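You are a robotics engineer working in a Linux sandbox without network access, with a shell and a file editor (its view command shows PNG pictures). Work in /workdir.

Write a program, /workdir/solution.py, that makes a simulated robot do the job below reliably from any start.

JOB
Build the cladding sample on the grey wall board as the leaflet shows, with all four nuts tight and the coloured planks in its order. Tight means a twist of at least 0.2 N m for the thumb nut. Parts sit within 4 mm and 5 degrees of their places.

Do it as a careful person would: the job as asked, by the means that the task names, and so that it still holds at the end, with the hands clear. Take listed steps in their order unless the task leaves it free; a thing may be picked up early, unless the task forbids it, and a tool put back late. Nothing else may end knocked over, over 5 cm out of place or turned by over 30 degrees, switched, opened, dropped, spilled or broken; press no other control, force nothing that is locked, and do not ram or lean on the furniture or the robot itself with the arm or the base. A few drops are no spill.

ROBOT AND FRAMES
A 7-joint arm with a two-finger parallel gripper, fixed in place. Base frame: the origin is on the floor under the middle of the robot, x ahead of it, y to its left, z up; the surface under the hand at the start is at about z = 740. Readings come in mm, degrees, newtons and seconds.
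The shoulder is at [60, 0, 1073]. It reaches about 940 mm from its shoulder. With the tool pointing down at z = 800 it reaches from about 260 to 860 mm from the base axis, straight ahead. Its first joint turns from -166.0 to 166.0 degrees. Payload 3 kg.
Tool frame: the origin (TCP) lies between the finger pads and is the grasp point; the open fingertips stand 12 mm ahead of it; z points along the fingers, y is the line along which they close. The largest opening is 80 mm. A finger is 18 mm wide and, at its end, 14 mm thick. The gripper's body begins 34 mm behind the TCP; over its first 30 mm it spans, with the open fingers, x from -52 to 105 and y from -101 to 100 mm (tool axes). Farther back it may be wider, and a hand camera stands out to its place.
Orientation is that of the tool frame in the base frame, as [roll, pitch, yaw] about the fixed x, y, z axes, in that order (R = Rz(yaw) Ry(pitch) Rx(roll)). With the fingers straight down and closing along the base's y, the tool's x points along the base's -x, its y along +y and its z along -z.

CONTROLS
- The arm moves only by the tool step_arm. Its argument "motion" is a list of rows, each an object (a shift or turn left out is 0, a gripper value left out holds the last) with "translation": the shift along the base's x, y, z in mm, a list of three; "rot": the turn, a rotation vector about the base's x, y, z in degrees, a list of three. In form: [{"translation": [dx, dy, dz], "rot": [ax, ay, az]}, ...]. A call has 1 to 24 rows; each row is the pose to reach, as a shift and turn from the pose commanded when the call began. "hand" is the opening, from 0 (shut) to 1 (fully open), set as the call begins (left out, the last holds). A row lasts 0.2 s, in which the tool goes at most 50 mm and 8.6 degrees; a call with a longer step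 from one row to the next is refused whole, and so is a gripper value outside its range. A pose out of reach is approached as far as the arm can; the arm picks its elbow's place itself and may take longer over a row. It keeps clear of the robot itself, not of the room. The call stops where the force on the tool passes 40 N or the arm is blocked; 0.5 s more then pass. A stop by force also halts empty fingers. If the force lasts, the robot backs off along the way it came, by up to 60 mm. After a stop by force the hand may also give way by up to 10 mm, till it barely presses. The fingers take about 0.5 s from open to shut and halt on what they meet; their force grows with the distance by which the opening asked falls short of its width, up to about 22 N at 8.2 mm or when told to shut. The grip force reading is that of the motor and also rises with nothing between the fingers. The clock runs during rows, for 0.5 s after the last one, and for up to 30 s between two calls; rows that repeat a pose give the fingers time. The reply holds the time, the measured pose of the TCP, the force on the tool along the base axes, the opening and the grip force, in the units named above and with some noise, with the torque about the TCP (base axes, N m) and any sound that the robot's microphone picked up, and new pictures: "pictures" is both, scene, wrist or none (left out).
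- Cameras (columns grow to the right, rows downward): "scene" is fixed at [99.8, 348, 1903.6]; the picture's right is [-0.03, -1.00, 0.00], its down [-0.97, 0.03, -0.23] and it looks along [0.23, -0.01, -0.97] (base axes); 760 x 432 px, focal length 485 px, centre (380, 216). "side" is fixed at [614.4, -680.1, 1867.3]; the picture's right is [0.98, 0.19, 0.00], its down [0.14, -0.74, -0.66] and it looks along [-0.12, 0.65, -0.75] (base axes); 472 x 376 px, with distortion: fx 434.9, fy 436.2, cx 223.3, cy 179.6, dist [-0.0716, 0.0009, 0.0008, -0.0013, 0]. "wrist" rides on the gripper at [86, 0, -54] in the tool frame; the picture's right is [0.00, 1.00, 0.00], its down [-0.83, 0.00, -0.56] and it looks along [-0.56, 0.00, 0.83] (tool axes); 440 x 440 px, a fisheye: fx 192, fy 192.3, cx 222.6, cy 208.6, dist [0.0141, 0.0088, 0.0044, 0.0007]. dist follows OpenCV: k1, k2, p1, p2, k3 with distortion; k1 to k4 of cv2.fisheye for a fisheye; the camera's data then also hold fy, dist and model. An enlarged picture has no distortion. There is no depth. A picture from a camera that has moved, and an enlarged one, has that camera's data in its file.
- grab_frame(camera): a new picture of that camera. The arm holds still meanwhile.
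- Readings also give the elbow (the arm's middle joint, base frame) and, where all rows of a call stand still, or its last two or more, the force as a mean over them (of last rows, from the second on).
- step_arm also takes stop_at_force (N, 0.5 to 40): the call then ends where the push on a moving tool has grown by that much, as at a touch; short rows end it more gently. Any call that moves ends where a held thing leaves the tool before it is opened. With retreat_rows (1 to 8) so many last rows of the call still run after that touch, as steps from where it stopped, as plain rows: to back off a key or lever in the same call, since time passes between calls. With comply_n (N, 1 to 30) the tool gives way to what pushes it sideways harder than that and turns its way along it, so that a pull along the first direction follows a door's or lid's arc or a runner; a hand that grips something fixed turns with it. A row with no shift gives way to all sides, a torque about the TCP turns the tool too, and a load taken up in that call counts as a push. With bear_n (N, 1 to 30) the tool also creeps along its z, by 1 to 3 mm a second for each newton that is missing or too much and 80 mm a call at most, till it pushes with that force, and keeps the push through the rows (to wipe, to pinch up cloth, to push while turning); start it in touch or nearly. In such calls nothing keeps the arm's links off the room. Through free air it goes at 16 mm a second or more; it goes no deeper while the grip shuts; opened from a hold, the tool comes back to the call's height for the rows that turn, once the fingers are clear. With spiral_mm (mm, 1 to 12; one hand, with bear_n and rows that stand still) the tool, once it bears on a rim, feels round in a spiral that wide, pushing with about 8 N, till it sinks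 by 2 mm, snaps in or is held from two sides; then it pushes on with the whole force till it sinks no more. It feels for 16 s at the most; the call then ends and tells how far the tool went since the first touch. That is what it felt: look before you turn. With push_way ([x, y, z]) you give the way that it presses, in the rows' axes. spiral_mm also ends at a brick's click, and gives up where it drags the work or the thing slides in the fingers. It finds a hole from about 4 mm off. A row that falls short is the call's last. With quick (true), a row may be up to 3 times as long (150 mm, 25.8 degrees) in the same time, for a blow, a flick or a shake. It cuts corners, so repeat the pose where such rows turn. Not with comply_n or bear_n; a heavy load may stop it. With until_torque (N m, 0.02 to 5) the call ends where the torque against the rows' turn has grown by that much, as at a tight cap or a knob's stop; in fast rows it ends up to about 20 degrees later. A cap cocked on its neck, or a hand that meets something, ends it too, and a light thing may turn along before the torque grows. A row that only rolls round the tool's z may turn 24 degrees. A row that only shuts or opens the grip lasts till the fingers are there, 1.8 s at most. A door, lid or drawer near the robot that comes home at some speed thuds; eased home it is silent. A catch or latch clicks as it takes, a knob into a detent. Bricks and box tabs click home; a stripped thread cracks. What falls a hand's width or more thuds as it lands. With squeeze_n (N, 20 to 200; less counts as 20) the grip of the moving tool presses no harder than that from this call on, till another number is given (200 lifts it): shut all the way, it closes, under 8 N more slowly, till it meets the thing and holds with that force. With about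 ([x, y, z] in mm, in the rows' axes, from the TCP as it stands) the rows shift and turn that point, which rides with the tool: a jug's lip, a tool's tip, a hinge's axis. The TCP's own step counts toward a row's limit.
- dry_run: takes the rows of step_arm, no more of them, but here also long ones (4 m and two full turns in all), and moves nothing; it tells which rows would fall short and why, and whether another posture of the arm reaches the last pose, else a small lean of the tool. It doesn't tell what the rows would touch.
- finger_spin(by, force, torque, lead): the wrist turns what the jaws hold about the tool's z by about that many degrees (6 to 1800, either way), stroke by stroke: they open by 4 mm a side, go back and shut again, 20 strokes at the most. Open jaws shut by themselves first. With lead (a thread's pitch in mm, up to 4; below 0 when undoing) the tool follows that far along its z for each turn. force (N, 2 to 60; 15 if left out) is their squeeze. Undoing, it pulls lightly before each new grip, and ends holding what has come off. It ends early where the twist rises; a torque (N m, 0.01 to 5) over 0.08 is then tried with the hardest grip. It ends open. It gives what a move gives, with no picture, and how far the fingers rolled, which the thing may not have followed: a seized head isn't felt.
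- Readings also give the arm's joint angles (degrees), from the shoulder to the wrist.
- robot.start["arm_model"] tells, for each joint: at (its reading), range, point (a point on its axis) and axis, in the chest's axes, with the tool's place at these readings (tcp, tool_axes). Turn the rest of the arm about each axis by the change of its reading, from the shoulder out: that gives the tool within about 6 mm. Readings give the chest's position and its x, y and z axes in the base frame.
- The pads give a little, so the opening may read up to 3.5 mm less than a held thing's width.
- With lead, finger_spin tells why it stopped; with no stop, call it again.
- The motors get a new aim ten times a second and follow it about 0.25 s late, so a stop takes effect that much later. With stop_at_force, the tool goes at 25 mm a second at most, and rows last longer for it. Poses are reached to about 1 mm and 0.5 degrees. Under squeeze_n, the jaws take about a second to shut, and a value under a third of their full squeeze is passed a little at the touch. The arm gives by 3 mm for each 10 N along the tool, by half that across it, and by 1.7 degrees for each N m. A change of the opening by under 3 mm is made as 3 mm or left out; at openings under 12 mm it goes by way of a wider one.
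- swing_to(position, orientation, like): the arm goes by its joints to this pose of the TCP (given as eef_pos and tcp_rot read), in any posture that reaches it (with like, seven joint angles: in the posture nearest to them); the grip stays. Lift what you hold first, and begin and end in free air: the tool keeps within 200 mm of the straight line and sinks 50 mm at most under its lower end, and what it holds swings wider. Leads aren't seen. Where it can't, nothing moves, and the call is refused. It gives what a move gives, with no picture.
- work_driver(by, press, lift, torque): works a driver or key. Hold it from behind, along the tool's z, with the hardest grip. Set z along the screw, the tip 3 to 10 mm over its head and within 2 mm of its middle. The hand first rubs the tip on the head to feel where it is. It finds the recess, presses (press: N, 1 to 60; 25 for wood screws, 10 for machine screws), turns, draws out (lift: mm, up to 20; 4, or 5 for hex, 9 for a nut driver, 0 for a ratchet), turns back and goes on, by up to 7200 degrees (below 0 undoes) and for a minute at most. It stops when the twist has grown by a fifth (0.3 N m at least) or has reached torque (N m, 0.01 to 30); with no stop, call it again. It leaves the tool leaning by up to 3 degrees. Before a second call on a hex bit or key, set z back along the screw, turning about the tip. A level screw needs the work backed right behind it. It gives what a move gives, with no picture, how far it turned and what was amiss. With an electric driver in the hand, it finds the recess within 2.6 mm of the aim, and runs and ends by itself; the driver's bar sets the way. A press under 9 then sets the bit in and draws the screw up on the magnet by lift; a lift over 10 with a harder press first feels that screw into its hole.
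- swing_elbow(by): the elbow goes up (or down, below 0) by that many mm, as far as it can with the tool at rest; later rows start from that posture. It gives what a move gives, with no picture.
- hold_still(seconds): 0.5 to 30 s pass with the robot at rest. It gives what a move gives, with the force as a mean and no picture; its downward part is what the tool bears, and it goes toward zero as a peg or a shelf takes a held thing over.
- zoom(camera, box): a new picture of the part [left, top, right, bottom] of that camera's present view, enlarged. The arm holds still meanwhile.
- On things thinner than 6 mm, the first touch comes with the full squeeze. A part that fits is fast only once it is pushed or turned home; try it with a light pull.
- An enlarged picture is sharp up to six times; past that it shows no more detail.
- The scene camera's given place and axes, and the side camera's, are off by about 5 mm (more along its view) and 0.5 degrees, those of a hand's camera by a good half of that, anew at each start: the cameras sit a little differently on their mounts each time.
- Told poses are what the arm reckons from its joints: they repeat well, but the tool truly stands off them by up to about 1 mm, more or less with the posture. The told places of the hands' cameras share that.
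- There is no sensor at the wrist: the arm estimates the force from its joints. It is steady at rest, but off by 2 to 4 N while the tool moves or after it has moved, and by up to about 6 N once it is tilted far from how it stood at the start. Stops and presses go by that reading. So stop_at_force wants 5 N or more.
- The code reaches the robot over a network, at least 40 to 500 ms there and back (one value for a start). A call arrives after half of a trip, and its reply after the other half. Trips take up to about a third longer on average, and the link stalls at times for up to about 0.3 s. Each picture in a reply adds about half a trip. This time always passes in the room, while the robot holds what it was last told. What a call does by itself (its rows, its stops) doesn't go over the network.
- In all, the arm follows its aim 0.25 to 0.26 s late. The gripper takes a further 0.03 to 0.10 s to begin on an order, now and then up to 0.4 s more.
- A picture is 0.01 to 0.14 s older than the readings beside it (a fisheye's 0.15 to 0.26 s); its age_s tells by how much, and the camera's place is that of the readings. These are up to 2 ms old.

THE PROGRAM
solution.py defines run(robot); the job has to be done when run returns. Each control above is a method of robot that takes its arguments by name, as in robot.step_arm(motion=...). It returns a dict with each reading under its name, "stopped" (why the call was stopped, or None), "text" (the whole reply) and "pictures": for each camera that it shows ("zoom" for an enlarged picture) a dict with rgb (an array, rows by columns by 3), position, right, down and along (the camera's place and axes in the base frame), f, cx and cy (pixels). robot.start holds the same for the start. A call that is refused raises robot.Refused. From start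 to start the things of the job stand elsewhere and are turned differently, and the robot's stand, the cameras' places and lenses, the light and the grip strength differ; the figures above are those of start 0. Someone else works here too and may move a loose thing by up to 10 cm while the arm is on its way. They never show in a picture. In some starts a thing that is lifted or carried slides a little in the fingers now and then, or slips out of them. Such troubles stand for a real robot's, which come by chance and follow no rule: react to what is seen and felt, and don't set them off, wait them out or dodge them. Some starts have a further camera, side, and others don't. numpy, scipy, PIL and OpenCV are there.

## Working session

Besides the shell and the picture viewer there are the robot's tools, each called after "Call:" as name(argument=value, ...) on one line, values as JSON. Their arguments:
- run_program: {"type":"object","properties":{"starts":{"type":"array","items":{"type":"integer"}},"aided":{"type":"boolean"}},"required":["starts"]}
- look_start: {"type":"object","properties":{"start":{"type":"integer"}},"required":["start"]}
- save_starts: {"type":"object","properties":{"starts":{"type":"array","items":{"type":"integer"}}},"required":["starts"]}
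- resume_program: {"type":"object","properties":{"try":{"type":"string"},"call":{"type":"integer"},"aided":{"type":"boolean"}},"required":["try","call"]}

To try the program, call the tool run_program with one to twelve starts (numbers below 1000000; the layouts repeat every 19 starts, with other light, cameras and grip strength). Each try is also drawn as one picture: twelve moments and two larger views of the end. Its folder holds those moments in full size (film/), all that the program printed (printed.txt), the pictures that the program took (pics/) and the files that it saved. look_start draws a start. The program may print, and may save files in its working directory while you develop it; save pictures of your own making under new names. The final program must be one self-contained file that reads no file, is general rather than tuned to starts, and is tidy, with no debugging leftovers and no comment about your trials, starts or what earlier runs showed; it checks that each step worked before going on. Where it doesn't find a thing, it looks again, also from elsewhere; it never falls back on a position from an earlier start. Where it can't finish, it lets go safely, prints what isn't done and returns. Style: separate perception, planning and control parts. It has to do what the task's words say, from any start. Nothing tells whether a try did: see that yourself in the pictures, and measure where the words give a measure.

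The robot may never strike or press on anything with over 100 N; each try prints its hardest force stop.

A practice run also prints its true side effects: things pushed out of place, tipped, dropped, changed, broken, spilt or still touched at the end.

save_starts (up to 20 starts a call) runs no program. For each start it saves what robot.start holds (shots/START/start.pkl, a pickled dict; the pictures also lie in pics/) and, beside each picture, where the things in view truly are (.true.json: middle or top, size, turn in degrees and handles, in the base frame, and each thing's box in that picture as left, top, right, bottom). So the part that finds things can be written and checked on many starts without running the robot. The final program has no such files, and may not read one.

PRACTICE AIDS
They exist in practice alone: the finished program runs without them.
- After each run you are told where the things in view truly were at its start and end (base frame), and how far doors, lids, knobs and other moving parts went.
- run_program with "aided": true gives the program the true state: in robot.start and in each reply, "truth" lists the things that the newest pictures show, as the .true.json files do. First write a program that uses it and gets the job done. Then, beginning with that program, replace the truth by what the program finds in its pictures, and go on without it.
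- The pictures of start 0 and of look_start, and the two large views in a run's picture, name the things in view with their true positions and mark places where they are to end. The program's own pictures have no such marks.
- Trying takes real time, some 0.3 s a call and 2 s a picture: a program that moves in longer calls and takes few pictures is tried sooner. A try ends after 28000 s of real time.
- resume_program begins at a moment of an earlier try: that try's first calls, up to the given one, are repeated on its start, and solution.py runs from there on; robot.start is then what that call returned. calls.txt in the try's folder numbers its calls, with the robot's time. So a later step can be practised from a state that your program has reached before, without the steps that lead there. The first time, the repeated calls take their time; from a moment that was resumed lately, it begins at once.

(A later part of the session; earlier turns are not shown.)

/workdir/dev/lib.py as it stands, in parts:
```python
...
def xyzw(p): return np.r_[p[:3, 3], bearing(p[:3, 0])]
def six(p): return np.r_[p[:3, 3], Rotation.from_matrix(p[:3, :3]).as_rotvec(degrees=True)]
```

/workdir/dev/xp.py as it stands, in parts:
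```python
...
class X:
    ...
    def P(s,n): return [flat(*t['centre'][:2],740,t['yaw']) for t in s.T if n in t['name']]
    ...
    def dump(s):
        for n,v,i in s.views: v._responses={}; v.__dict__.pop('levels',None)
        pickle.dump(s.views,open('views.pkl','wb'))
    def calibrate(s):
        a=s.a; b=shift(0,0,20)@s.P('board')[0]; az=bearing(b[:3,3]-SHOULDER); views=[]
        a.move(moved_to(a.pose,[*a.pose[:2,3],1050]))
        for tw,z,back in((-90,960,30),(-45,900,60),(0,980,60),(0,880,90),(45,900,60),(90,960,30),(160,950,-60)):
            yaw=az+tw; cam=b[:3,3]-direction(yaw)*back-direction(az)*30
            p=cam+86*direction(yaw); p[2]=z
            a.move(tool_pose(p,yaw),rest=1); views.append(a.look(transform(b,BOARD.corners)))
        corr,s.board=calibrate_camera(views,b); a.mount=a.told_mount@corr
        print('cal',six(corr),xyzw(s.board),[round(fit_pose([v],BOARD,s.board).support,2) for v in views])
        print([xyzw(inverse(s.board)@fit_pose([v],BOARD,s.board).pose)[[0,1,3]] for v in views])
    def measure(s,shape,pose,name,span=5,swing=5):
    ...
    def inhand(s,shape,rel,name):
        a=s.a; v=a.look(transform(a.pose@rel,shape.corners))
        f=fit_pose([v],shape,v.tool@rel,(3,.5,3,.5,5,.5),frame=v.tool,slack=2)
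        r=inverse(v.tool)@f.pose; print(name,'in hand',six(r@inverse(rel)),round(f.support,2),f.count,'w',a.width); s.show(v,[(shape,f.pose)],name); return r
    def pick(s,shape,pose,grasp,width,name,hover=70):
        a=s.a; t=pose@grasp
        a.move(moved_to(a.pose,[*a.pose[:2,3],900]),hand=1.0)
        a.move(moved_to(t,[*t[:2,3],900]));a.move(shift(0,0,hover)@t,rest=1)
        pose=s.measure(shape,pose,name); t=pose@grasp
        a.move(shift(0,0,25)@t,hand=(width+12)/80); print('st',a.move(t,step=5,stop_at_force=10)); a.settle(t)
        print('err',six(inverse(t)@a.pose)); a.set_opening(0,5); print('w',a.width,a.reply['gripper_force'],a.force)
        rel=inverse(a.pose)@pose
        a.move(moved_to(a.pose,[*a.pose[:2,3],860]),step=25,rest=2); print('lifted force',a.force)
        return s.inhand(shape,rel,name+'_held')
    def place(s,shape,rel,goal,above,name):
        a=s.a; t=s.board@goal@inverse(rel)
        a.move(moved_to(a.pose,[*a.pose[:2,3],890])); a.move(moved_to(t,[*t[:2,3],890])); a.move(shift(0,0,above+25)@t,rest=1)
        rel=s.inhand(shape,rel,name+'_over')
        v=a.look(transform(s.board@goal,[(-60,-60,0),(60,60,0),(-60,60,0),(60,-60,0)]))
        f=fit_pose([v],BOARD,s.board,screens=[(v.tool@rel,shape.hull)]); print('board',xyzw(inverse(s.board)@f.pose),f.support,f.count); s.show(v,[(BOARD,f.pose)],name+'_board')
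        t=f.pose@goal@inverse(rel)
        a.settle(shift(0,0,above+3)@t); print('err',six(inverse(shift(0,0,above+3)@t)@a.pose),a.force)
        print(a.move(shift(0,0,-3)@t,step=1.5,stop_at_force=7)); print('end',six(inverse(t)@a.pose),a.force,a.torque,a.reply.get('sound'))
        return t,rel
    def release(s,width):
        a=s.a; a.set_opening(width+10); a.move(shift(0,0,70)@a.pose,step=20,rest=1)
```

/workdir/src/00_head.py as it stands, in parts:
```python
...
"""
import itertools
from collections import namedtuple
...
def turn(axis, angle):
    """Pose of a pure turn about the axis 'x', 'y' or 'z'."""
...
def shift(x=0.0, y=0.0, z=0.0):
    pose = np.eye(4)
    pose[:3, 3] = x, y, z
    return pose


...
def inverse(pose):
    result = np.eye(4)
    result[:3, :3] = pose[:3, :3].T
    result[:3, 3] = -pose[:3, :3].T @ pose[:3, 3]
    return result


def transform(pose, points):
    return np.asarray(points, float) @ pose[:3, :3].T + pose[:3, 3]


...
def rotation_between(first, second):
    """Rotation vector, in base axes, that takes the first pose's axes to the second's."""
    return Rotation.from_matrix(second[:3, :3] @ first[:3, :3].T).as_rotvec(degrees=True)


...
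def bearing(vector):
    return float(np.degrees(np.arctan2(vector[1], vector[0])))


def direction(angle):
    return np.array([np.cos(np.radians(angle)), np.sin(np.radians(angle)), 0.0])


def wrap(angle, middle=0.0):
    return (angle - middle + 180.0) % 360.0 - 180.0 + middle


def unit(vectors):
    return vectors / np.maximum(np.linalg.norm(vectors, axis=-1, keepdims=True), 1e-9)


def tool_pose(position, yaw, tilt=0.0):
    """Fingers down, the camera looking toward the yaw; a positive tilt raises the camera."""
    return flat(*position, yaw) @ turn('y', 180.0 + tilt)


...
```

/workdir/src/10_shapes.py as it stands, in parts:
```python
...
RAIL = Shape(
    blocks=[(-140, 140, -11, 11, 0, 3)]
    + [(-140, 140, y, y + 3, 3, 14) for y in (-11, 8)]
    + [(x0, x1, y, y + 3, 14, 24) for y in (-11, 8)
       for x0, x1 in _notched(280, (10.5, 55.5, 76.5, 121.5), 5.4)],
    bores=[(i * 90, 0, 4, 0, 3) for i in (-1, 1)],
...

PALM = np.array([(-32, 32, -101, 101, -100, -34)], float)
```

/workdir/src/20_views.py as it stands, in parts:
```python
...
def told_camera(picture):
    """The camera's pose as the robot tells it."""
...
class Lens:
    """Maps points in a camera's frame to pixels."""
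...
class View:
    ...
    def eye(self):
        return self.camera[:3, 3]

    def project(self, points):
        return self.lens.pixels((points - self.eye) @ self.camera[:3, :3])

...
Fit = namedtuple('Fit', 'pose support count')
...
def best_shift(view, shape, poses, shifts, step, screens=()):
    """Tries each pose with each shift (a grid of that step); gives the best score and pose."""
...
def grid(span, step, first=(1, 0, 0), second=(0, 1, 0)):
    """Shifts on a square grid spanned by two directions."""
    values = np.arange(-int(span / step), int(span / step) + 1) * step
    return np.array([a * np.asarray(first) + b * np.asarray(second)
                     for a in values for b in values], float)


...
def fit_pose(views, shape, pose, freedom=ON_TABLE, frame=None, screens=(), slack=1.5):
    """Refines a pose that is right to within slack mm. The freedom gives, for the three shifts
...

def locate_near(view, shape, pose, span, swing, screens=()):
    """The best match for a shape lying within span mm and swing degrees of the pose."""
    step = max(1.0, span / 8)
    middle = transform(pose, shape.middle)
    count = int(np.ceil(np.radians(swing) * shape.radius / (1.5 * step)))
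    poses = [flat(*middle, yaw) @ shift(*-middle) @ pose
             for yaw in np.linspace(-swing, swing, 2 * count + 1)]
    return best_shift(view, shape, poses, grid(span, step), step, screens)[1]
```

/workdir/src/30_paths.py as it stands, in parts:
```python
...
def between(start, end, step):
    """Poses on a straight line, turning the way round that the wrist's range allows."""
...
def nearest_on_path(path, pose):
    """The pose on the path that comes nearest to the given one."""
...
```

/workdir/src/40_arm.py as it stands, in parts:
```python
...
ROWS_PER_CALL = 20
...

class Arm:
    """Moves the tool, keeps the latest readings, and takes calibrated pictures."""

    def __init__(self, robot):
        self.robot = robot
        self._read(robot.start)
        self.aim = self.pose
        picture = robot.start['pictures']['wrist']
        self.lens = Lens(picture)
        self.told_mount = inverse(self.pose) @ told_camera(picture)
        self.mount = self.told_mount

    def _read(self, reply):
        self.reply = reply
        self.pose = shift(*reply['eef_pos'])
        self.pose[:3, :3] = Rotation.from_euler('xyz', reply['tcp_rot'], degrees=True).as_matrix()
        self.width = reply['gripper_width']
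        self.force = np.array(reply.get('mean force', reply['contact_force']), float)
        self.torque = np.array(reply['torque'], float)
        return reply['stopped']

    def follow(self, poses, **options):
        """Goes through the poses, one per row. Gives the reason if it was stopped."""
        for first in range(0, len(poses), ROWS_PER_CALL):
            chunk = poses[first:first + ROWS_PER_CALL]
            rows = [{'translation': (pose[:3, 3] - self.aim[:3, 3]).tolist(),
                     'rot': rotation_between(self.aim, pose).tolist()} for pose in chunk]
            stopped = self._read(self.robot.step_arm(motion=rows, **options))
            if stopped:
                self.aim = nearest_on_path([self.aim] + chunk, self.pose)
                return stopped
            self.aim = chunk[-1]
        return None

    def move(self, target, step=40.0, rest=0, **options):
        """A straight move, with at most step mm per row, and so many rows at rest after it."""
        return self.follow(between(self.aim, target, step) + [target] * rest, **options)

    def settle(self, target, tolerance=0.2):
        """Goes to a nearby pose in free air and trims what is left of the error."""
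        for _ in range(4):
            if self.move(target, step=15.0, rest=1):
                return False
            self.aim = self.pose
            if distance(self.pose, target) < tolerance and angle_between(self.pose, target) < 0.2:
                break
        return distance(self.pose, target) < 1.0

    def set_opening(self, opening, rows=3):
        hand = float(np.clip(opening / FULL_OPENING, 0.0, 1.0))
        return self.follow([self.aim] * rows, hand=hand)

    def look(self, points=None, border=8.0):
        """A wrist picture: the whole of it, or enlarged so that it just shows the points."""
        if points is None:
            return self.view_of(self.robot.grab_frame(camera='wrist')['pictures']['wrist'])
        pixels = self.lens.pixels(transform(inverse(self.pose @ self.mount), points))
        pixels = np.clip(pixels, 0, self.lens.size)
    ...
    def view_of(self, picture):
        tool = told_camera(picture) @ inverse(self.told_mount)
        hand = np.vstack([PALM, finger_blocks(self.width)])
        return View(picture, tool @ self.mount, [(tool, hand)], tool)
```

```bash
cd /workdir; python3 - <<'E'
p='src/10_shapes.py'; s=open(p).read()
s=s.replace('''PALM = np''','''class FingerMarks:
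    """The crisp edges of the two black finger pads, in the tool frame."""

    middle = np.zeros(3)

    def __init__(self, opening):
        lines = [((8.3, 2.0, 10.1), (8.3, 8.5, 10.1)), ((8.3, 9.5, -4.0), (8.3, 9.5, 8.6)),
                 ((-8.3, 2.0, -5.5), (-8.3, 7.0, -5.5)), ((-7.3, 8.05, -5.5), (5.3, 8.05, -5.5))]
        lines = np.array(lines) + (0, opening / 2, 0)
        lines = np.vstack([lines, lines * (1, -1, 1)])
        self.points = np.vstack([np.linspace(start, end, 10) for start, end in lines])
        self.tangents = np.repeat(unit(lines[:, 1] - lines[:, 0]), 10, axis=0)

    def outline(self, eye):
        return self.points, self.tangents


PALM = np''')
open(p,'w').write(s)
p='src/20_views.py'; s=open(p).read()
s=s.replace('''def locate_near(''','''def locate_fingers(view, opening):
    """Where the fingers truly are, as a pose in the frame of the tool as it is told."""
    marks, bare = FingerMarks(opening), view.without_screens()
    shifts = grid(3.6, 0.3, view.tool[:3, 1], view.camera[:3, 1])
    guess = best_shift(bare, marks, [view.tool], shifts, 0.3)[1]
    fit = fit_pose([bare], marks, guess, (2, 2, 1, 0, 0, 1), view.tool, slack=1.0)
    return Fit(inverse(view.tool) @ fit.pose, fit.support, fit.count)


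def locate_near(''')
s=s.replace('''    def project(self, points):
        return self.lens''','''    def without_screens(self):
        view = copy.copy(self)
        view.screens = []
        return view

    def project(self, points):
        return self.lens''')
open(p,'w').write(s)
p='src/00_head.py'; s=open(p).read(); s=s.replace('import itertools','import copy\nimport itertools'); open(p,'w').write(s)
p='src/40_arm.py'; s=open(p).read()
old=s[s.index('class Arm:'):s.index('    def set_opening')]
new='''class Arm:
    """Moves the tool, keeps the latest readings, and takes calibrated pictures. Its poses are
    those of the fingers, which stand off the told tool frame by the calibrated offset."""

    def __init__(self, robot):
        self.robot = robot
        self.offset = np.eye(4)
        self._read(robot.start)
        self.aim = self.pose
        picture = robot.start['pictures']['wrist']
        self.lens = Lens(picture)
        self.told_mount = inverse(self.pose) @ told_camera(picture)
        self.mount = self.told_mount

    def _read(self, reply):
        self.reply = reply
        told = shift(*reply['eef_pos'])
        told[:3, :3] = Rotation.from_euler('xyz', reply['tcp_rot'], degrees=True).as_matrix()
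        self.pose = told @ self.offset
        self.width = reply['gripper_width']
        self.force = np.array(reply.get('mean force', reply['contact_force']), float)
        self.torque = np.array(reply['torque'], float)
        return reply['stopped']

    def correct_camera(self, correction):
        self.mount = self.mount @ correction

    def correct_fingers(self, offset):
        self.offset, self.pose, self.aim = (p @ offset for p in (self.offset, self.pose, self.aim))
        self.mount = inverse(offset) @ self.mount

    def follow(self, poses, **options):
        """Goes through the poses, one per row. Gives the reason if it was stopped."""
        back = inverse(self.offset)
        for first in range(0, len(poses), ROWS_PER_CALL):
            chunk = poses[first:first + ROWS_PER_CALL]
            rows = [{'translation': (pose @ back - self.aim @ back)[:3, 3].tolist(),
                     'rot': rotation_between(self.aim, pose).tolist()} for pose in chunk]
            stopped = self._read(self.robot.step_arm(motion=rows, **options))
            if stopped:
                self.aim = nearest_on_path([self.aim] + chunk, self.pose)
                return stopped
            self.aim = chunk[-1]
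        return None

    def move(self, target, step=40.0, rest=0, **options):
        """A straight move, with at most step mm per row, and so many rows at rest after it."""
        return self.follow(between(self.aim, target, step) + [target] * rest, **options)

'''
s=s.replace(old,new).replace("tool = told_camera(picture) @ inverse(self.told_mount)","tool = told_camera(picture) @ inverse(self.told_mount) @ self.offset")
open(p,'w').write(s)
p='dev/xp.py'; s=open(p).read()
s=s.replace("a.mount=a.told_mount@corr\n","""a.correct_camera(corr)
        c=transform(s.board,(0,0,0))-direction(az)*130; c[2]=850; a.move(tool_pose(c,az),hand=.5,rest=2)
        f=locate_fingers(a.look(transform(a.pose,FingerMarks(a.width).points)),a.width); print('fingers',six(f.pose),f.support); a.correct_fingers(f.pose)
""").replace("; a.settle(t)","").replace("a.settle(shift(0,0,above+3)@t)","a.move(shift(0,0,above+3)@t,rest=1)").replace("        print([xyzw(inverse(s.board)@fit","        0 and print([xyzw(inverse(s.board)@fit")
open(p,'w').write(s)
E
cat > solution.py <<'E'
import sys; sys.path.insert(0,'/workdir/dev')
from xp import *
def run(robot):
    e=robot.start['eef_pos']; s={434:19,71:20,274:23,222:24}[round(e[0])]
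    x=X(robot,s); a=x.a; x.calibrate(); B=x.board
    def touch(t,depth):
        st=a.move(shift(0,0,-depth)@t,step=1.5,stop_at_force=5); p=a.pose.copy(); a.move(t,step=20); return st,p
    t=B@tool_pose((0,-50,20),90); a.move(shift(0,0,60)@t,hand=0); a.move(t,rest=1); st,p=touch(t,11); print('tip touch',p[2,3]-760,a.force)
    a.move(shift(0,0,80)@t); pin=transform(B,(55,0,34))
    if s in(19,20):
        t=B@tool_pose((55,20,110),270); a.move(t)
        for y in ((0,90) if s==19 else (45,105)):
            for d in (28,38,48,58,68,78):
                t=B@tool_pose((55+y,d,60),270,35); a.move(t,rest=1); st,p=touch(t,43)
                print('palm',y,d,'hit' if st else 'none',transform(inverse(p),pin))
    if s==23:
        for y in (15,17,19,21,23,25,27,29):
            t=B@tool_pose((55-y,0,50),90); a.move(t,rest=1); st,p=touch(t,36)
            print('finger',y,'hit' if st else 'none',transform(inverse(p),pin))
        for y in (11,12.5,14):
            t=B@tool_pose((55-7,y,50),90); a.move(t,rest=1); st,p=touch(t,36)
            print('finger x',y,'hit' if st else 'none',transform(inverse(p),pin))
    if s==24:
        rail=x.P('rail'); rail=min(rail,key=lambda p:(inverse(B)@p)[0,3]); 
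        if abs(wrap(bearing(rail[:3,0])-45))>90: rail=rail@turn('z',180)
        for off in (0,-70,-110):
            rel=x.pick(RAIL,rail,tool_pose((off,0,22),0),22,f'rail{off}'); a.follow([a.aim]*10); rel2=x.inhand(RAIL,rel,'later')
            t=rail@inverse(rel2); a.move(shift(0,0,25)@t); a.move(shift(0,0,-1)@t,step=2,stop_at_force=6); x.release(22)
        x.dump()
    a.move(shift(0,0,80)@a.aim)
E
```

```text
(no output)
```

Call:
run_program(starts=[19,20,23,24])

```text
start 19: the program ran to its end; ended at 150 s after 74 calls; force stops 0; side effects: none; picture: runs/016_start19/film.png
truly, at the start (base frame, mm): wall board middle [455.0, 371.0, 767.0], turned -45.0 degrees; thermal pad middle [216.0, 516.0, 745.0], turned -14.0 degrees; wall bracket middle [127.0, 456.0, 764.0], turned -12.0 degrees; thermal pad middle [16.0, 616.0, 745.0], turned 151.0 degrees; wall bracket middle [333.0, 703.0, 764.0], turned -177.0 degrees; thermal pad middle [158.0, 725.0, 745.0], turned 119.0 degrees; wall bracket middle [91.0, 656.0, 764.0], turned 29.0 degrees; thermal pad middle [160.0, 585.0, 745.0], turned -117.0 degrees; wall bracket middle [268.0, 600.0, 764.0], turned 40.0 degrees; insulation slab middle [714.0, -63.0, 760.0], turned -116.0 degrees; carrier rail middle [257.0, 458.0, 752.0], turned 47.0 degrees; carrier rail middle [567.0, 203.0, 752.0], turned 48.0 degrees; white plank middle [655.0, 123.0, 750.0], turned -50.0 degrees; green plank middle [476.0, 20.0, 750.0], turned -52.0 degrees; red plank middle [734.0, 201.0, 750.0], turned 149.0 degrees; black plank middle [580.0, 60.0, 750.0], turned -41.0 degrees
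truly, at the end (base frame, mm): wall board middle [455.0, 371.0, 767.0], turned -45.0 degrees; thermal pad middle [216.0, 516.0, 745.0], turned -14.0 degrees; wall bracket middle [127.0, 456.0, 764.0], turned -12.0 degrees; thermal pad middle [16.0, 616.0, 745.0], turned 151.0 degrees; wall bracket middle [333.0, 703.0, 764.0], turned -177.0 degrees; thermal pad middle [158.0, 725.0, 745.0], turned 119.0 degrees; wall bracket middle [91.0, 656.0, 764.0], turned 29.0 degrees; thermal pad middle [160.0, 585.0, 745.0], turned -117.0 degrees; wall bracket middle [268.0, 600.0, 764.0], turned 40.0 degrees; insulation slab middle [714.0, -63.0, 760.0], turned -116.0 degrees; carrier rail middle [257.0, 458.0, 752.0], turned 47.0 degrees; carrier rail middle [567.0, 203.0, 752.0], turned 48.0 degrees; white plank middle [655.0, 123.0, 750.0], turned -50.0 degrees; green plank middle [476.0, 20.0, 750.0], turned -52.0 degrees; red plank middle [734.0, 201.0, 750.0], turned 149.0 degrees; black plank middle [580.0, 60.0, 750.0], turned -41.0 degrees
fingers [ 2.21 -1.27 -0.44 -0.   -0.    0.13] 0.9875
cal [-0.51  1.14 -3.19  0.09 -0.21  0.06] [453.38 369.48 760.   -45.46] [0.91, 0.93, 0.92, 0.89, 0.92, 0.95, 0.93]
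tip touch 12.735624843860478 [ 0.3  0.9 -1.2]
palm 0 28 none [-13.08   0.2  -30.43]
palm 0 38 none [-21.82  -0.54 -35.59]
palm 0 48 none [-29.86   0.07 -41.36]
palm 0 58 hit [-39.39  -0.16 -44.52]
palm 0 68 hit [-51.52  -0.2  -44.61]
palm 0 78 hit [-57.16  -0.14 -55.65]
palm 90 28 none [-13.3  -89.73 -29.91]
palm 90 38 none [-21.71 -90.22 -36.15]
palm 90 48 none [-29.6  -90.36 -41.28]
palm 90 58 none [-37.66 -89.87 -47.27]
palm 90 68 none [-45.84 -89.79 -52.85]
palm 90 78 none [-53.73 -90.29 -58.6 ]

start 20: the program ran to its end; ended at 147 s after 74 calls; force stops 0; side effects: none; picture: runs/016_start20/film.png
truly, at the start (base frame, mm): wall board middle [460.0, 444.0, 767.0], turned -52.0 degrees; thermal pad middle [324.0, 671.0, 745.0], turned -81.0 degrees; wall bracket middle [29.0, 645.0, 764.0], turned -6.0 degrees; thermal pad middle [69.0, 486.0, 745.0], turned 6.0 degrees; wall bracket middle [163.0, 551.0, 764.0], turned -135.0 degrees; thermal pad middle [103.0, 727.0, 745.0], turned 157.0 degrees; wall bracket middle [177.0, 637.0, 764.0], turned -158.0 degrees; thermal pad middle [418.0, 763.0, 745.0], turned -145.0 degrees; wall bracket middle [304.0, 837.0, 764.0], turned 81.0 degrees; insulation slab middle [754.0, 66.0, 760.0], turned 35.0 degrees; carrier rail middle [279.0, 538.0, 752.0], turned 45.0 degrees; carrier rail middle [535.0, 244.0, 752.0], turned 46.0 degrees; white plank middle [657.0, 189.0, 750.0], turned -47.0 degrees; green plank middle [535.0, 94.0, 750.0], turned -49.0 degrees; red plank middle [770.0, 291.0, 750.0], turned -11.0 degrees; black plank middle [611.0, 124.0, 750.0], turned -43.0 degrees
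truly, at the end (base frame, mm): wall board middle [460.0, 444.0, 767.0], turned -52.0 degrees; thermal pad middle [324.0, 671.0, 745.0], turned -81.0 degrees; wall bracket middle [29.0, 645.0, 764.0], turned -6.0 degrees; thermal pad middle [69.0, 486.0, 745.0], turned 6.0 degrees; wall bracket middle [163.0, 551.0, 764.0], turned -135.0 degrees; thermal pad middle [103.0, 727.0, 745.0], turned 157.0 degrees; wall bracket middle [177.0, 637.0, 764.0], turned -158.0 degrees; thermal pad middle [418.0, 763.0, 745.0], turned -145.0 degrees; wall bracket middle [304.0, 837.0, 764.0], turned 81.0 degrees; insulation slab middle [754.0, 66.0, 760.0], turned 35.0 degrees; carrier rail middle [279.0, 538.0, 752.0], turned 45.0 degrees; carrier rail middle [549.0, 271.0, 752.0], turned 46.0 degrees; white plank middle [657.0, 189.0, 750.0], turned -47.0 degrees; green plank middle [535.0, 94.0, 750.0], turned -49.0 degrees; red plank middle [770.0, 291.0, 750.0], turned -11.0 degrees; black plank middle [611.0, 124.0, 750.0], turned -43.0 degrees
fingers [-1.25 -0.63  0.12 -0.    0.    0.44] 1.0
cal [-2.47 -0.89 -1.49  0.19 -0.49  0.33] [461.62 442.81 760.   -52.84] [0.89, 0.9, 0.88, 0.93, 0.92, 0.91, 0.92]
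tip touch 12.075347518172862 [-2.2 -0.1  0.9]
palm 45 28 none [-12.98 -45.29 -29.99]
palm 45 38 none [-21.24 -45.26 -35.77]
palm 45 48 none [-29.34 -45.14 -41.57]
palm 45 58 hit [-41.08 -45.54 -43.07]
palm 45 68 hit [-52.61 -45.07 -42.72]
palm 45 78 hit [-59.4  -45.19 -52.72]
palm 105 28 none [ -13.57 -105.31  -29.42]
palm 105 38 none [ -22.07 -105.51  -35.37]
palm 105 48 none [ -30.13 -104.96  -40.79]
palm 105 58 none [ -38.5  -105.46  -46.5 ]
palm 105 68 none [ -47.19 -105.39  -52.47]
palm 105 78 none [ -54.81 -104.97  -57.93]

start 23: the program ran to its end; ended at 109 s after 64 calls; force stops 0; side effects: none; picture: runs/016_start23/film.png
truly, at the start (base frame, mm): wall board middle [436.0, 406.0, 767.0], turned -42.0 degrees; thermal pad middle [164.0, 515.0, 745.0], turned 103.0 degrees; wall bracket middle [56.0, 511.0, 764.0], turned -125.0 degrees; thermal pad middle [244.0, 600.0, 745.0], turned 151.0 degrees; wall bracket middle [114.0, 682.0, 764.0], turned 44.0 degrees; thermal pad middle [316.0, 671.0, 745.0], turned 50.0 degrees; wall bracket middle [167.0, 783.0, 764.0], turned -112.0 degrees; thermal pad middle [213.0, 691.0, 745.0], turned 49.0 degrees; wall bracket middle [387.0, 813.0, 764.0], turned -145.0 degrees; insulation slab middle [732.0, 36.0, 760.0], turned -132.0 degrees; carrier rail middle [314.0, 553.0, 752.0], turned 48.0 degrees; carrier rail middle [554.0, 264.0, 752.0], turned 45.0 degrees; white plank middle [861.0, 352.0, 750.0], turned -35.0 degrees; green plank middle [529.0, 37.0, 750.0], turned -44.0 degrees; red plank middle [735.0, 276.0, 750.0], turned -64.0 degrees; black plank middle [671.0, 126.0, 750.0], turned -105.0 degrees
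truly, at the end (base frame, mm): wall board middle [436.0, 406.0, 767.0], turned -42.0 degrees; thermal pad middle [164.0, 515.0, 745.0], turned 103.0 degrees; wall bracket middle [56.0, 511.0, 764.0], turned -125.0 degrees; thermal pad middle [244.0, 600.0, 745.0], turned 151.0 degrees; wall bracket middle [114.0, 682.0, 764.0], turned 44.0 degrees; thermal pad middle [316.0, 671.0, 745.0], turned 50.0 degrees; wall bracket middle [167.0, 783.0, 764.0], turned -112.0 degrees; thermal pad middle [213.0, 691.0, 745.0], turned 49.0 degrees; wall bracket middle [387.0, 813.0, 764.0], turned -145.0 degrees; insulation slab middle [732.0, 36.0, 760.0], turned -132.0 degrees; carrier rail middle [314.0, 553.0, 752.0], turned 48.0 degrees; carrier rail middle [554.0, 264.0, 752.0], turned 45.0 degrees; white plank middle [861.0, 352.0, 750.0], turned -35.0 degrees; green plank middle [529.0, 37.0, 750.0], turned -44.0 degrees; red plank middle [735.0, 276.0, 750.0], turned -64.0 degrees; black plank middle [671.0, 126.0, 750.0], turned -105.0 degrees
fingers [ 0.43 -2.08 -0.62  0.   -0.   -0.29] 1.0
cal [ 0.51  0.79  5.69 -0.17 -0.14 -0.12] [436.23 404.19 760.   -42.31] [0.91, 0.92, 0.93, 0.9, 0.93, 0.92, 0.93]
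tip touch 12.927239195628772 [-1.2 -0.5 -1.1]
finger 15 hit [  0.02 -15.63  -0.75]
finger 17 hit [ -0.3  -17.22  -7.84]
finger 19 hit [  0.15 -19.96 -12.62]
finger 21 hit [  0.   -21.73 -15.65]
finger 23 none [ -0.39 -23.72 -18.9 ]
finger 25 none [ -0.17 -24.67 -19.84]
finger 27 none [ -0.48 -26.81 -19.73]
finger 29 none [ -0.47 -29.14 -19.41]
finger x 11 hit [10.49 -6.68 12.89]
finger x 12.5 hit [12.39 -7.6   8.97]
finger x 14 none [ 13.23  -6.86 -19.41]

start 24: the program ran to its end; ended at 105 s after 69 calls; force stops 0; side effects: none; picture: runs/016_start24/film.png
truly, at the start (base frame, mm): wall board middle [573.0, 264.0, 767.0], turned -44.0 degrees; thermal pad middle [220.0, 565.0, 745.0], turned -5.0 degrees; wall bracket middle [264.0, 372.0, 764.0], turned -84.0 degrees; thermal pad middle [318.0, 480.0, 745.0], turned 86.0 degrees; wall bracket middle [100.0, 476.0, 764.0], turned -57.0 degrees; thermal pad middle [377.0, 430.0, 745.0], turned -47.0 degrees; wall bracket middle [522.0, 596.0, 764.0], turned 135.0 degrees; thermal pad middle [420.0, 726.0, 745.0], turned 34.0 degrees; wall bracket middle [392.0, 571.0, 764.0], turned 94.0 degrees; insulation slab middle [914.0, -33.0, 760.0], turned 37.0 degrees; carrier rail middle [442.0, 426.0, 752.0], turned 45.0 degrees; carrier rail middle [692.0, 117.0, 752.0], turned 46.0 degrees; white plank middle [789.0, 60.0, 750.0], turned -40.0 degrees; green plank middle [677.0, -92.0, 750.0], turned -81.0 degrees; red plank middle [913.0, 161.0, 750.0], turned -128.0 degrees; black plank middle [747.0, -2.0, 750.0], turned -47.0 degrees
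truly, at the end (base frame, mm): wall board middle [573.0, 264.0, 767.0], turned -44.0 degrees; thermal pad middle [220.0, 565.0, 745.0], turned -5.0 degrees; wall bracket middle [264.0, 372.0, 764.0], turned -84.0 degrees; thermal pad middle [318.0, 480.0, 745.0], turned 86.0 degrees; wall bracket middle [100.0, 476.0, 764.0], turned -57.0 degrees; thermal pad middle [377.0, 430.0, 745.0], turned -47.0 degrees; wall bracket middle [522.0, 596.0, 764.0], turned 135.0 degrees; thermal pad middle [420.0, 726.0, 745.0], turned 34.0 degrees; wall bracket middle [392.0, 571.0, 764.0], turned 94.0 degrees; insulation slab middle [914.0, -33.0, 760.0], turned 37.0 degrees; carrier rail middle [441.0, 424.0, 752.0], turned 45.0 degrees; carrier rail middle [692.0, 117.0, 752.0], turned 46.0 degrees; white plank middle [789.0, 60.0, 750.0], turned -40.0 degrees; green plank middle [677.0, -92.0, 750.0], turned -81.0 degrees; red plank middle [913.0, 161.0, 750.0], turned -128.0 degrees; black plank middle [747.0, -2.0, 750.0], turned -47.0 degrees
fingers [-0.77  0.53  0.39 -0.   -0.   -0.01] 1.0
cal [-1.05  0.64  4.39  0.33  0.05 -0.39] [574.16 264.85 760.   -43.53] [0.89, 0.89, 0.9, 0.9, 0.9, 0.89, 0.83]
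tip touch 12.211085781120573 [ 0.2 -1.9 -0.2]
rail0 [443.68 427.29 740.    45.05] 0.89 900
st None
err [ 0.49  0.38 -0.21  0.2   0.    0.04]
w 21.9 24.1 [ 1.69 -0.16  1.61]
lifted force [ 1.58 -1.91 -1.42]
rail0_held in hand [ 0.99  0.41  0.08 -0.33 -0.1   0.12] 0.71 744 w 21.8
later in hand [-0.01  0.01 -0.01 -0.07 -0.   -0.01] 0.7 744 w 21.8
rail-70 [443.35 425.29 740.    44.87] 0.81 900
st None
err [ 0.25 -0.44  0.09  0.2  -0.   -0.04]
w 21.9 23.6 [-0.3   0.48  2.27]
lifted force [-0.42 -0.62 -0.83]
rail-70_held in hand [ 0.29 -0.43  0.87 -0.02  0.24 -0.23] 0.76 610 w 21.8
later in hand [-0.   -0.   -0.07 -0.09 -0.02 -0.  ] 0.79 609 w 21.8
rail-110 [442.76 425.37 740.    44.97] 0.75 900
st None
err [ 0.33  0.46  0.29  0.2  -0.1   0.06]
w 21.9 23.6 [ 0.75 -1.44 -0.03]
lifted force [ 0.39 -2.15 -0.23]
rail-110_held in hand [-0.    0.21  0.5   0.04  0.61 -0.03] 0.83 448 w 21.8
later in hand [ 0.02  0.01  0.01 -0.03 -0.04  0.  ] 0.82 449 w 21.8
```

```bash
cd /workdir; ls; ls src dev runs; wc -l src/*.py dev/*.py; cat src/00_head.py src/10_shapes.py
```

```text
dev
pics
runs
shots
solution.py
src
start0
dev:
__pycache__
data.py
ex.py
he.npy
layouts.py
lib.py
m.py
m1.py
m2.py
m3.py
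m4.py
m5.py
meas.py
ortho0.py
state.pkl
t1.py
t2.py
t3.py
t4.py
t5.py
xp.py

runs:
002_start1
003_start16
004_start16
005_start14
006_start16
007_start16
008_start16
009_start5
010_start18
011_start18
012_start16
013_start16
014_start16
015_start19
015_start20
015_start21
015_start22
015_start23
015_start24
016_start19
016_start20
016_start23
016_start24

src:
00_head.py
10_shapes.py
20_views.py
30_paths.py
40_arm.py
  109 src/00_head.py
  183 src/10_shapes.py
  269 src/20_views.py
   37 src/30_paths.py
   79 src/40_arm.py
   17 dev/data.py
   54 dev/ex.py
   20 dev/layouts.py
   22 dev/lib.py
   13 dev/m.py
    9 dev/m1.py
   15 dev/m2.py
   25 dev/m3.py
   50 dev/m4.py
   11 dev/m5.py
   68 dev/meas.py
   16 dev/ortho0.py
   26 dev/t1.py
    7 dev/t2.py
    9 dev/t3.py
    9 dev/t4.py
   34 dev/t5.py
   54 dev/xp.py
 1136 total
"""Builds the cladding sample on the wall board in the order of the leaflet.

Lengths are in mm, angles in degrees, and poses are 4 x 4 matrices in the base frame.
The parts of this file: geometry, shapes, perception, planning, control, and the job itself.
"""
import copy
import itertools
from collections import namedtuple
from dataclasses import dataclass, field
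from functools import cached_property

import cv2
import numpy as np
from scipy import ndimage
from scipy.optimize import least_squares
from scipy.spatial.transform import Rotation


# ======================================================================================
# Geometry
# ======================================================================================

UP = np.array([0.0, 0.0, 1.0])


def turn(axis, angle):
    """Pose of a pure turn about the axis 'x', 'y' or 'z'."""
    c, s = np.cos(np.radians(angle)), np.sin(np.radians(angle))
    i, j = {'x': (1, 2), 'y': (2, 0), 'z': (0, 1)}[axis]
    pose = np.eye(4)
    pose[i, i], pose[i, j], pose[j, i], pose[j, j] = c, -s, s, c
    return pose


def shift(x=0.0, y=0.0, z=0.0):
    pose = np.eye(4)
    pose[:3, 3] = x, y, z
    return pose


def flat(x, y, z, yaw):
    return shift(x, y, z) @ turn('z', yaw)


def nudge(values):
    """Pose of a shift and a rotation vector."""
    pose = shift(*values[:3])
    pose[:3, :3] = Rotation.from_rotvec(values[3:], degrees=True).as_matrix()
    return pose


def inverse(pose):
    result = np.eye(4)
    result[:3, :3] = pose[:3, :3].T
    result[:3, 3] = -pose[:3, :3].T @ pose[:3, 3]
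    return result


def transform(pose, points):
    return np.asarray(points, float) @ pose[:3, :3].T + pose[:3, 3]


def moved_to(pose, position):
    result = pose.copy()
    result[:3, 3] = position
    return result


def rotation_between(first, second):
    """Rotation vector, in base axes, that takes the first pose's axes to the second's."""
    return Rotation.from_matrix(second[:3, :3] @ first[:3, :3].T).as_rotvec(degrees=True)


def distance(first, second):
    return float(np.linalg.norm(first[:3, 3] - second[:3, 3]))


def angle_between(first, second):
    return float(np.linalg.norm(rotation_between(first, second)))


def bearing(vector):
    return float(np.degrees(np.arctan2(vector[1], vector[0])))


def direction(angle):
    return np.array([np.cos(np.radians(angle)), np.sin(np.radians(angle)), 0.0])


def wrap(angle, middle=0.0):
    return (angle - middle + 180.0) % 360.0 - 180.0 + middle


def unit(vectors):
    return vectors / np.maximum(np.linalg.norm(vectors, axis=-1, keepdims=True), 1e-9)


def tool_pose(position, yaw, tilt=0.0):
    """Fingers down, the camera looking toward the yaw; a positive tilt raises the camera."""
    return flat(*position, yaw) @ turn('y', 180.0 + tilt)


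def tool_yaw(pose):
    return bearing(pose[:3, 1]) - 90.0


def block_corners(block):
    return np.array(list(itertools.product(block[0:2], block[2:4], block[4:6])), float)


# ======================================================================================
# Shapes of the kit's parts and of the hand
# ======================================================================================


class Shape:
    """A part made of blocks (x0, x1, y0, y1, z0, z1) with rounded edges, upright posts
    (x, y, radius, z0, z1, chamfer) and bores (x, y, radius, z0, z1). The hull is the set of
    blocks that stands for it in collision checks."""

    def __init__(self, blocks=(), posts=(), bores=(), hull=None, rounding=0.0, spacing=2.0):
        self.blocks = np.array(blocks, float).reshape(-1, 6)
        self.posts, self.bores = list(posts), list(bores)
        around_posts = [(x - r, x + r, y - r, y + r, z0, z1) for x, y, r, z0, z1, _ in posts]
        self.hull = np.array(list(blocks) + around_posts if hull is None else hull, float)
        self.corners = np.vstack([block_corners(block) for block in self.hull])
        self.middle = (self.corners.min(0) + self.corners.max(0)) / 2
        self.radius = np.linalg.norm(self.corners - self.middle, axis=1).max()
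        self.rounding, self.spacing = rounding, spacing

    def _contains(self, points):
        p = points[:, None, :]
        return ((p > self.blocks[:, 0::2]) & (p < self.blocks[:, 1::2])).all(2).any(1)

    @cached_property
    def _fixed_edges(self):
        """Points on the creases and rims: place, tangent, and the normals of the two faces
        that meet there (zero where the edge is not rounded)."""
        rows = []
        quadrants = np.array([(-1, -1), (-1, 1), (1, -1), (1, 1)])
        for block, axis in itertools.product(self.blocks, range(3)):
            low, high = block[0::2], block[1::2]
            count = int((high[axis] - low[axis]) / self.spacing)
            along, one, other = np.roll(np.eye(3), -axis, axis=0)
            steps = low[axis] + (high[axis] - low[axis]) * (np.arange(count) + 0.5) / max(count, 1)
            for a, b in itertools.product((low, high), repeat=2):
                line = steps[:, None] * along + a * one + b * other
                filled = np.array([self._contains(line + 0.2 * (i * one + j * other))
                                   for i, j in quadrants]).T
                for point, around in zip(line, filled):
                    if around.sum() % 2:
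                        i, j = -quadrants[around.argmax()] * (around.sum() == 1)
                        rows.append((point, along, i * one, j * other))
        rims = [(x, y, r, z) for x, y, r, z0, z1 in self.bores for z in (z0, z1)]
        for x, y, r, z0, z1, chamfer in self.posts:
            rims += [(x, y, r, z0), (x, y, r - chamfer, z1)]
        for x, y, radius, z in rims:
            count = max(10, int(4 * np.pi * radius / self.spacing))
            for out in (direction(360.0 * i / count) for i in range(count)):
                rows.append(((x, y, z) + radius * out, np.cross(UP, out), 0 * UP, 0 * UP))
        rows = np.array(rows)
        _, first = np.unique(np.round(rows[:, 0], 1), axis=0, return_index=True)
        return rows[np.sort(first)].transpose(1, 0, 2)

    def outline(self, eye):
        """The edge points that an eye (in the part's frame) sees, with their tangents."""
        points, tangents, one, other = self._fixed_edges
        a, b = (((eye - points) * normal).sum(1, keepdims=True) for normal in (one, other))
        facing = unit(np.where(a * b > 0, one + other, np.abs(b) * one + np.abs(a) * other))
        points, tangents = [points], [tangents]
        inward = [self.rounding * (facing - one - other)]
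        for x, y, radius, z0, z1, chamfer in self.posts:
            toward = eye - (x, y, eye[2])
            spread = np.degrees(np.arccos(min(1.0, radius / max(np.linalg.norm(toward), 1e-6))))
            heights = np.arange(z0 + 1.0, z1 - 0.9 - 1.5 * chamfer, self.spacing / 2)
            for side in (-spread, spread):
                foot = (x, y, 0.0) + radius * direction(bearing(toward) + side)
                points.append(foot + heights[:, None] * UP)
                tangents.append(np.tile(UP, (len(heights), 1)))
                inward.append(np.zeros((len(heights), 3)))
        points, tangents, inward = np.vstack(points), np.vstack(tangents), np.vstack(inward)
        seen = ~(blocks_hide(self.blocks, points, eye) | self._posts_hide(points, eye))
        return (points + inward)[seen], tangents[seen]

    def _posts_hide(self, points, eye):
        hidden = np.zeros(len(points), bool)
        ray = eye - points
        rise = np.where(np.abs(ray[:, 2]) < 1e-6, 1e-6, ray[:, 2])
        for x, y, radius, z0, z1, chamfer in self.posts:
            faces = np.array([[z0 + 0.1], [z1 - 0.1 - 1.5 * chamfer]])
            ends = np.clip((faces - points[:, 2]) / rise, 0.0, 1.0)
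            offset = points[:, :2] - (x, y)
            nearest = -(offset * ray[:, :2]).sum(1) / np.maximum((ray[:, :2] ** 2).sum(1), 1e-9)
            nearest = np.clip(nearest, ends.min(0), ends.max(0))
            miss = np.linalg.norm(offset + nearest[:, None] * ray[:, :2], axis=1)
            hidden |= (ends[0] != ends[1]) & (miss < radius - 0.1)
        return hidden


def blocks_hide(blocks, points, eye, grow=-0.05):
    """Which of the points an eye cannot see for the blocks."""
    ray = (eye - points)[:, None, :]
    ray = np.where(np.abs(ray) < 1e-6, 1e-6, ray)
    low = (blocks[:, 0::2] - grow - points[:, None, :]) / ray
    high = (blocks[:, 1::2] + grow - points[:, None, :]) / ray
    enter = np.maximum(np.minimum(low, high).max(2), 0.0)
    leave = np.minimum(np.maximum(low, high).min(2), 1.0)
    return (enter < leave).any(1)


def _notched(length, notches, width):
    """The stretches of an edge of this length that lie between its notches."""
    cuts = sorted(side * x + half for x in notches for side in (-1, 1)
                  for half in (-width / 2, width / 2))
    cuts = [-length / 2] + cuts + [length / 2]
    return list(zip(cuts[0::2], cuts[1::2]))


CORNERS = [(-1, 1), (1, 1), (-1, -1), (1, -1)]
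STUD_X, STUD_Y, STUD_HEIGHT, STUD_PITCH = 90.0, 98.0, 24.0, 1.25
BOARD_THICKNESS = 20.0
PLANK_PLACES = (-99.0, -33.0, 33.0, 99.0)

# The board's frame lies in its top face; every other part's lies under its middle.
BOARD = Shape(
    blocks=[(-150, 150, -125, 125, -BOARD_THICKNESS, 0)],
    posts=[(i * STUD_X, j * STUD_Y, 4, 0, STUD_HEIGHT, 1.2) for i, j in CORNERS]
    + [(i * STUD_X, j * 73, 3, 0, 17, 1.0) for i, j in CORNERS]
    + [(i * 55, 0, 3, 0, 34, 1.0) for i in (-1, 1)],
    rounding=1.0)
PAD = Shape(
    blocks=[(-20, 20, -29, 29, 0, 10)],
    bores=[(0, 9, 4.4, 0, 10), (0, -16, 3.5, 0, 10)],
    rounding=0.8)
BRACKET = Shape(
    blocks=[(-20, 20, -15.5, 42.5, 0, 4), (-20, 20, -19.5, -15.5, 0, 40),
            (-20, 20, -42.5, -19.5, 36, 40)],
    posts=[(0, -30.5, 3, 40, 49, 1.0)],
    bores=[(0, 22.5, 4.3, 0, 4), (0, -2.5, 3.3, 0, 4)],
    rounding=0.8)
NUT = Shape(
    posts=[(0, 0, 8, 0, 6, 0), (0, 0, 13.5, 6, 17, 0)],
    bores=[(0, 0, 4.3, 0, 17)],
    hull=[(-13, 13, -13, 13, 0, 17)])
SLAB = Shape(
    blocks=[(-130, 130, -26, 26, 0, 40)],
    bores=[(i * 55, 0, 4, 0, 40) for i in (-1, 1)])
RAIL = Shape(
    blocks=[(-140, 140, -11, 11, 0, 3)]
    + [(-140, 140, y, y + 3, 3, 14) for y in (-11, 8)]
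    + [(x0, x1, y, y + 3, 14, 24) for y in (-11, 8)
       for x0, x1 in _notched(280, (10.5, 55.5, 76.5, 121.5), 5.4)],
    bores=[(i * 90, 0, 4, 0, 3) for i in (-1, 1)],
    hull=[(-140, 140, -11, 11, 0, 24)])
PLANK = Shape(
    blocks=[(-75, 75, -24, 24, 17, 20)]
    + [(-75, 75, y, y + 3, 4, 17) for y in (-24, 21)]
    + [(x0, x1, y, y + 3, 0, 4) for y in (-24, 21) for x0, x1 in _notched(150, (45,), 26)],
    hull=[(-75, 75, -24, 24, 0, 20)])

FULL_OPENING = 80.0
FINGER_TIP = 12.0


def finger_blocks(opening):
    """The two fingers in the tool frame, as steps that thicken toward the hand."""
    steps = [(9.0, 14.5, 2, FINGER_TIP), (9.5, 17.0, -8, 2), (10.0, 20.0, -18, -8),
             (10.5, 26.5, -34, -18)]
    half = opening / 2
    return np.array([(-x, x, *sorted((side * half, side * (half + thickness))), z0, z1)
                     for side in (-1, 1) for x, thickness, z0, z1 in steps])


class FingerMarks:
    """The crisp edges of the two black finger pads, in the tool frame."""

    middle = np.zeros(3)

    def __init__(self, opening):
        lines = [((8.3, 2.0, 10.1), (8.3, 8.5, 10.1)), ((8.3, 9.5, -4.0), (8.3, 9.5, 8.6)),
                 ((-8.3, 2.0, -5.5), (-8.3, 7.0, -5.5)), ((-7.3, 8.05, -5.5), (5.3, 8.05, -5.5))]
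        lines = np.array(lines) + (0, opening / 2, 0)
        lines = np.vstack([lines, lines * (1, -1, 1)])
        self.points = np.vstack([np.linspace(start, end, 10) for start, end in lines])
        self.tangents = np.repeat(unit(lines[:, 1] - lines[:, 0]), 10, axis=0)

    def outline(self, eye):
        return self.points, self.tangents


PALM = np.array([(-32, 32, -101, 101, -100, -34)], float)
```

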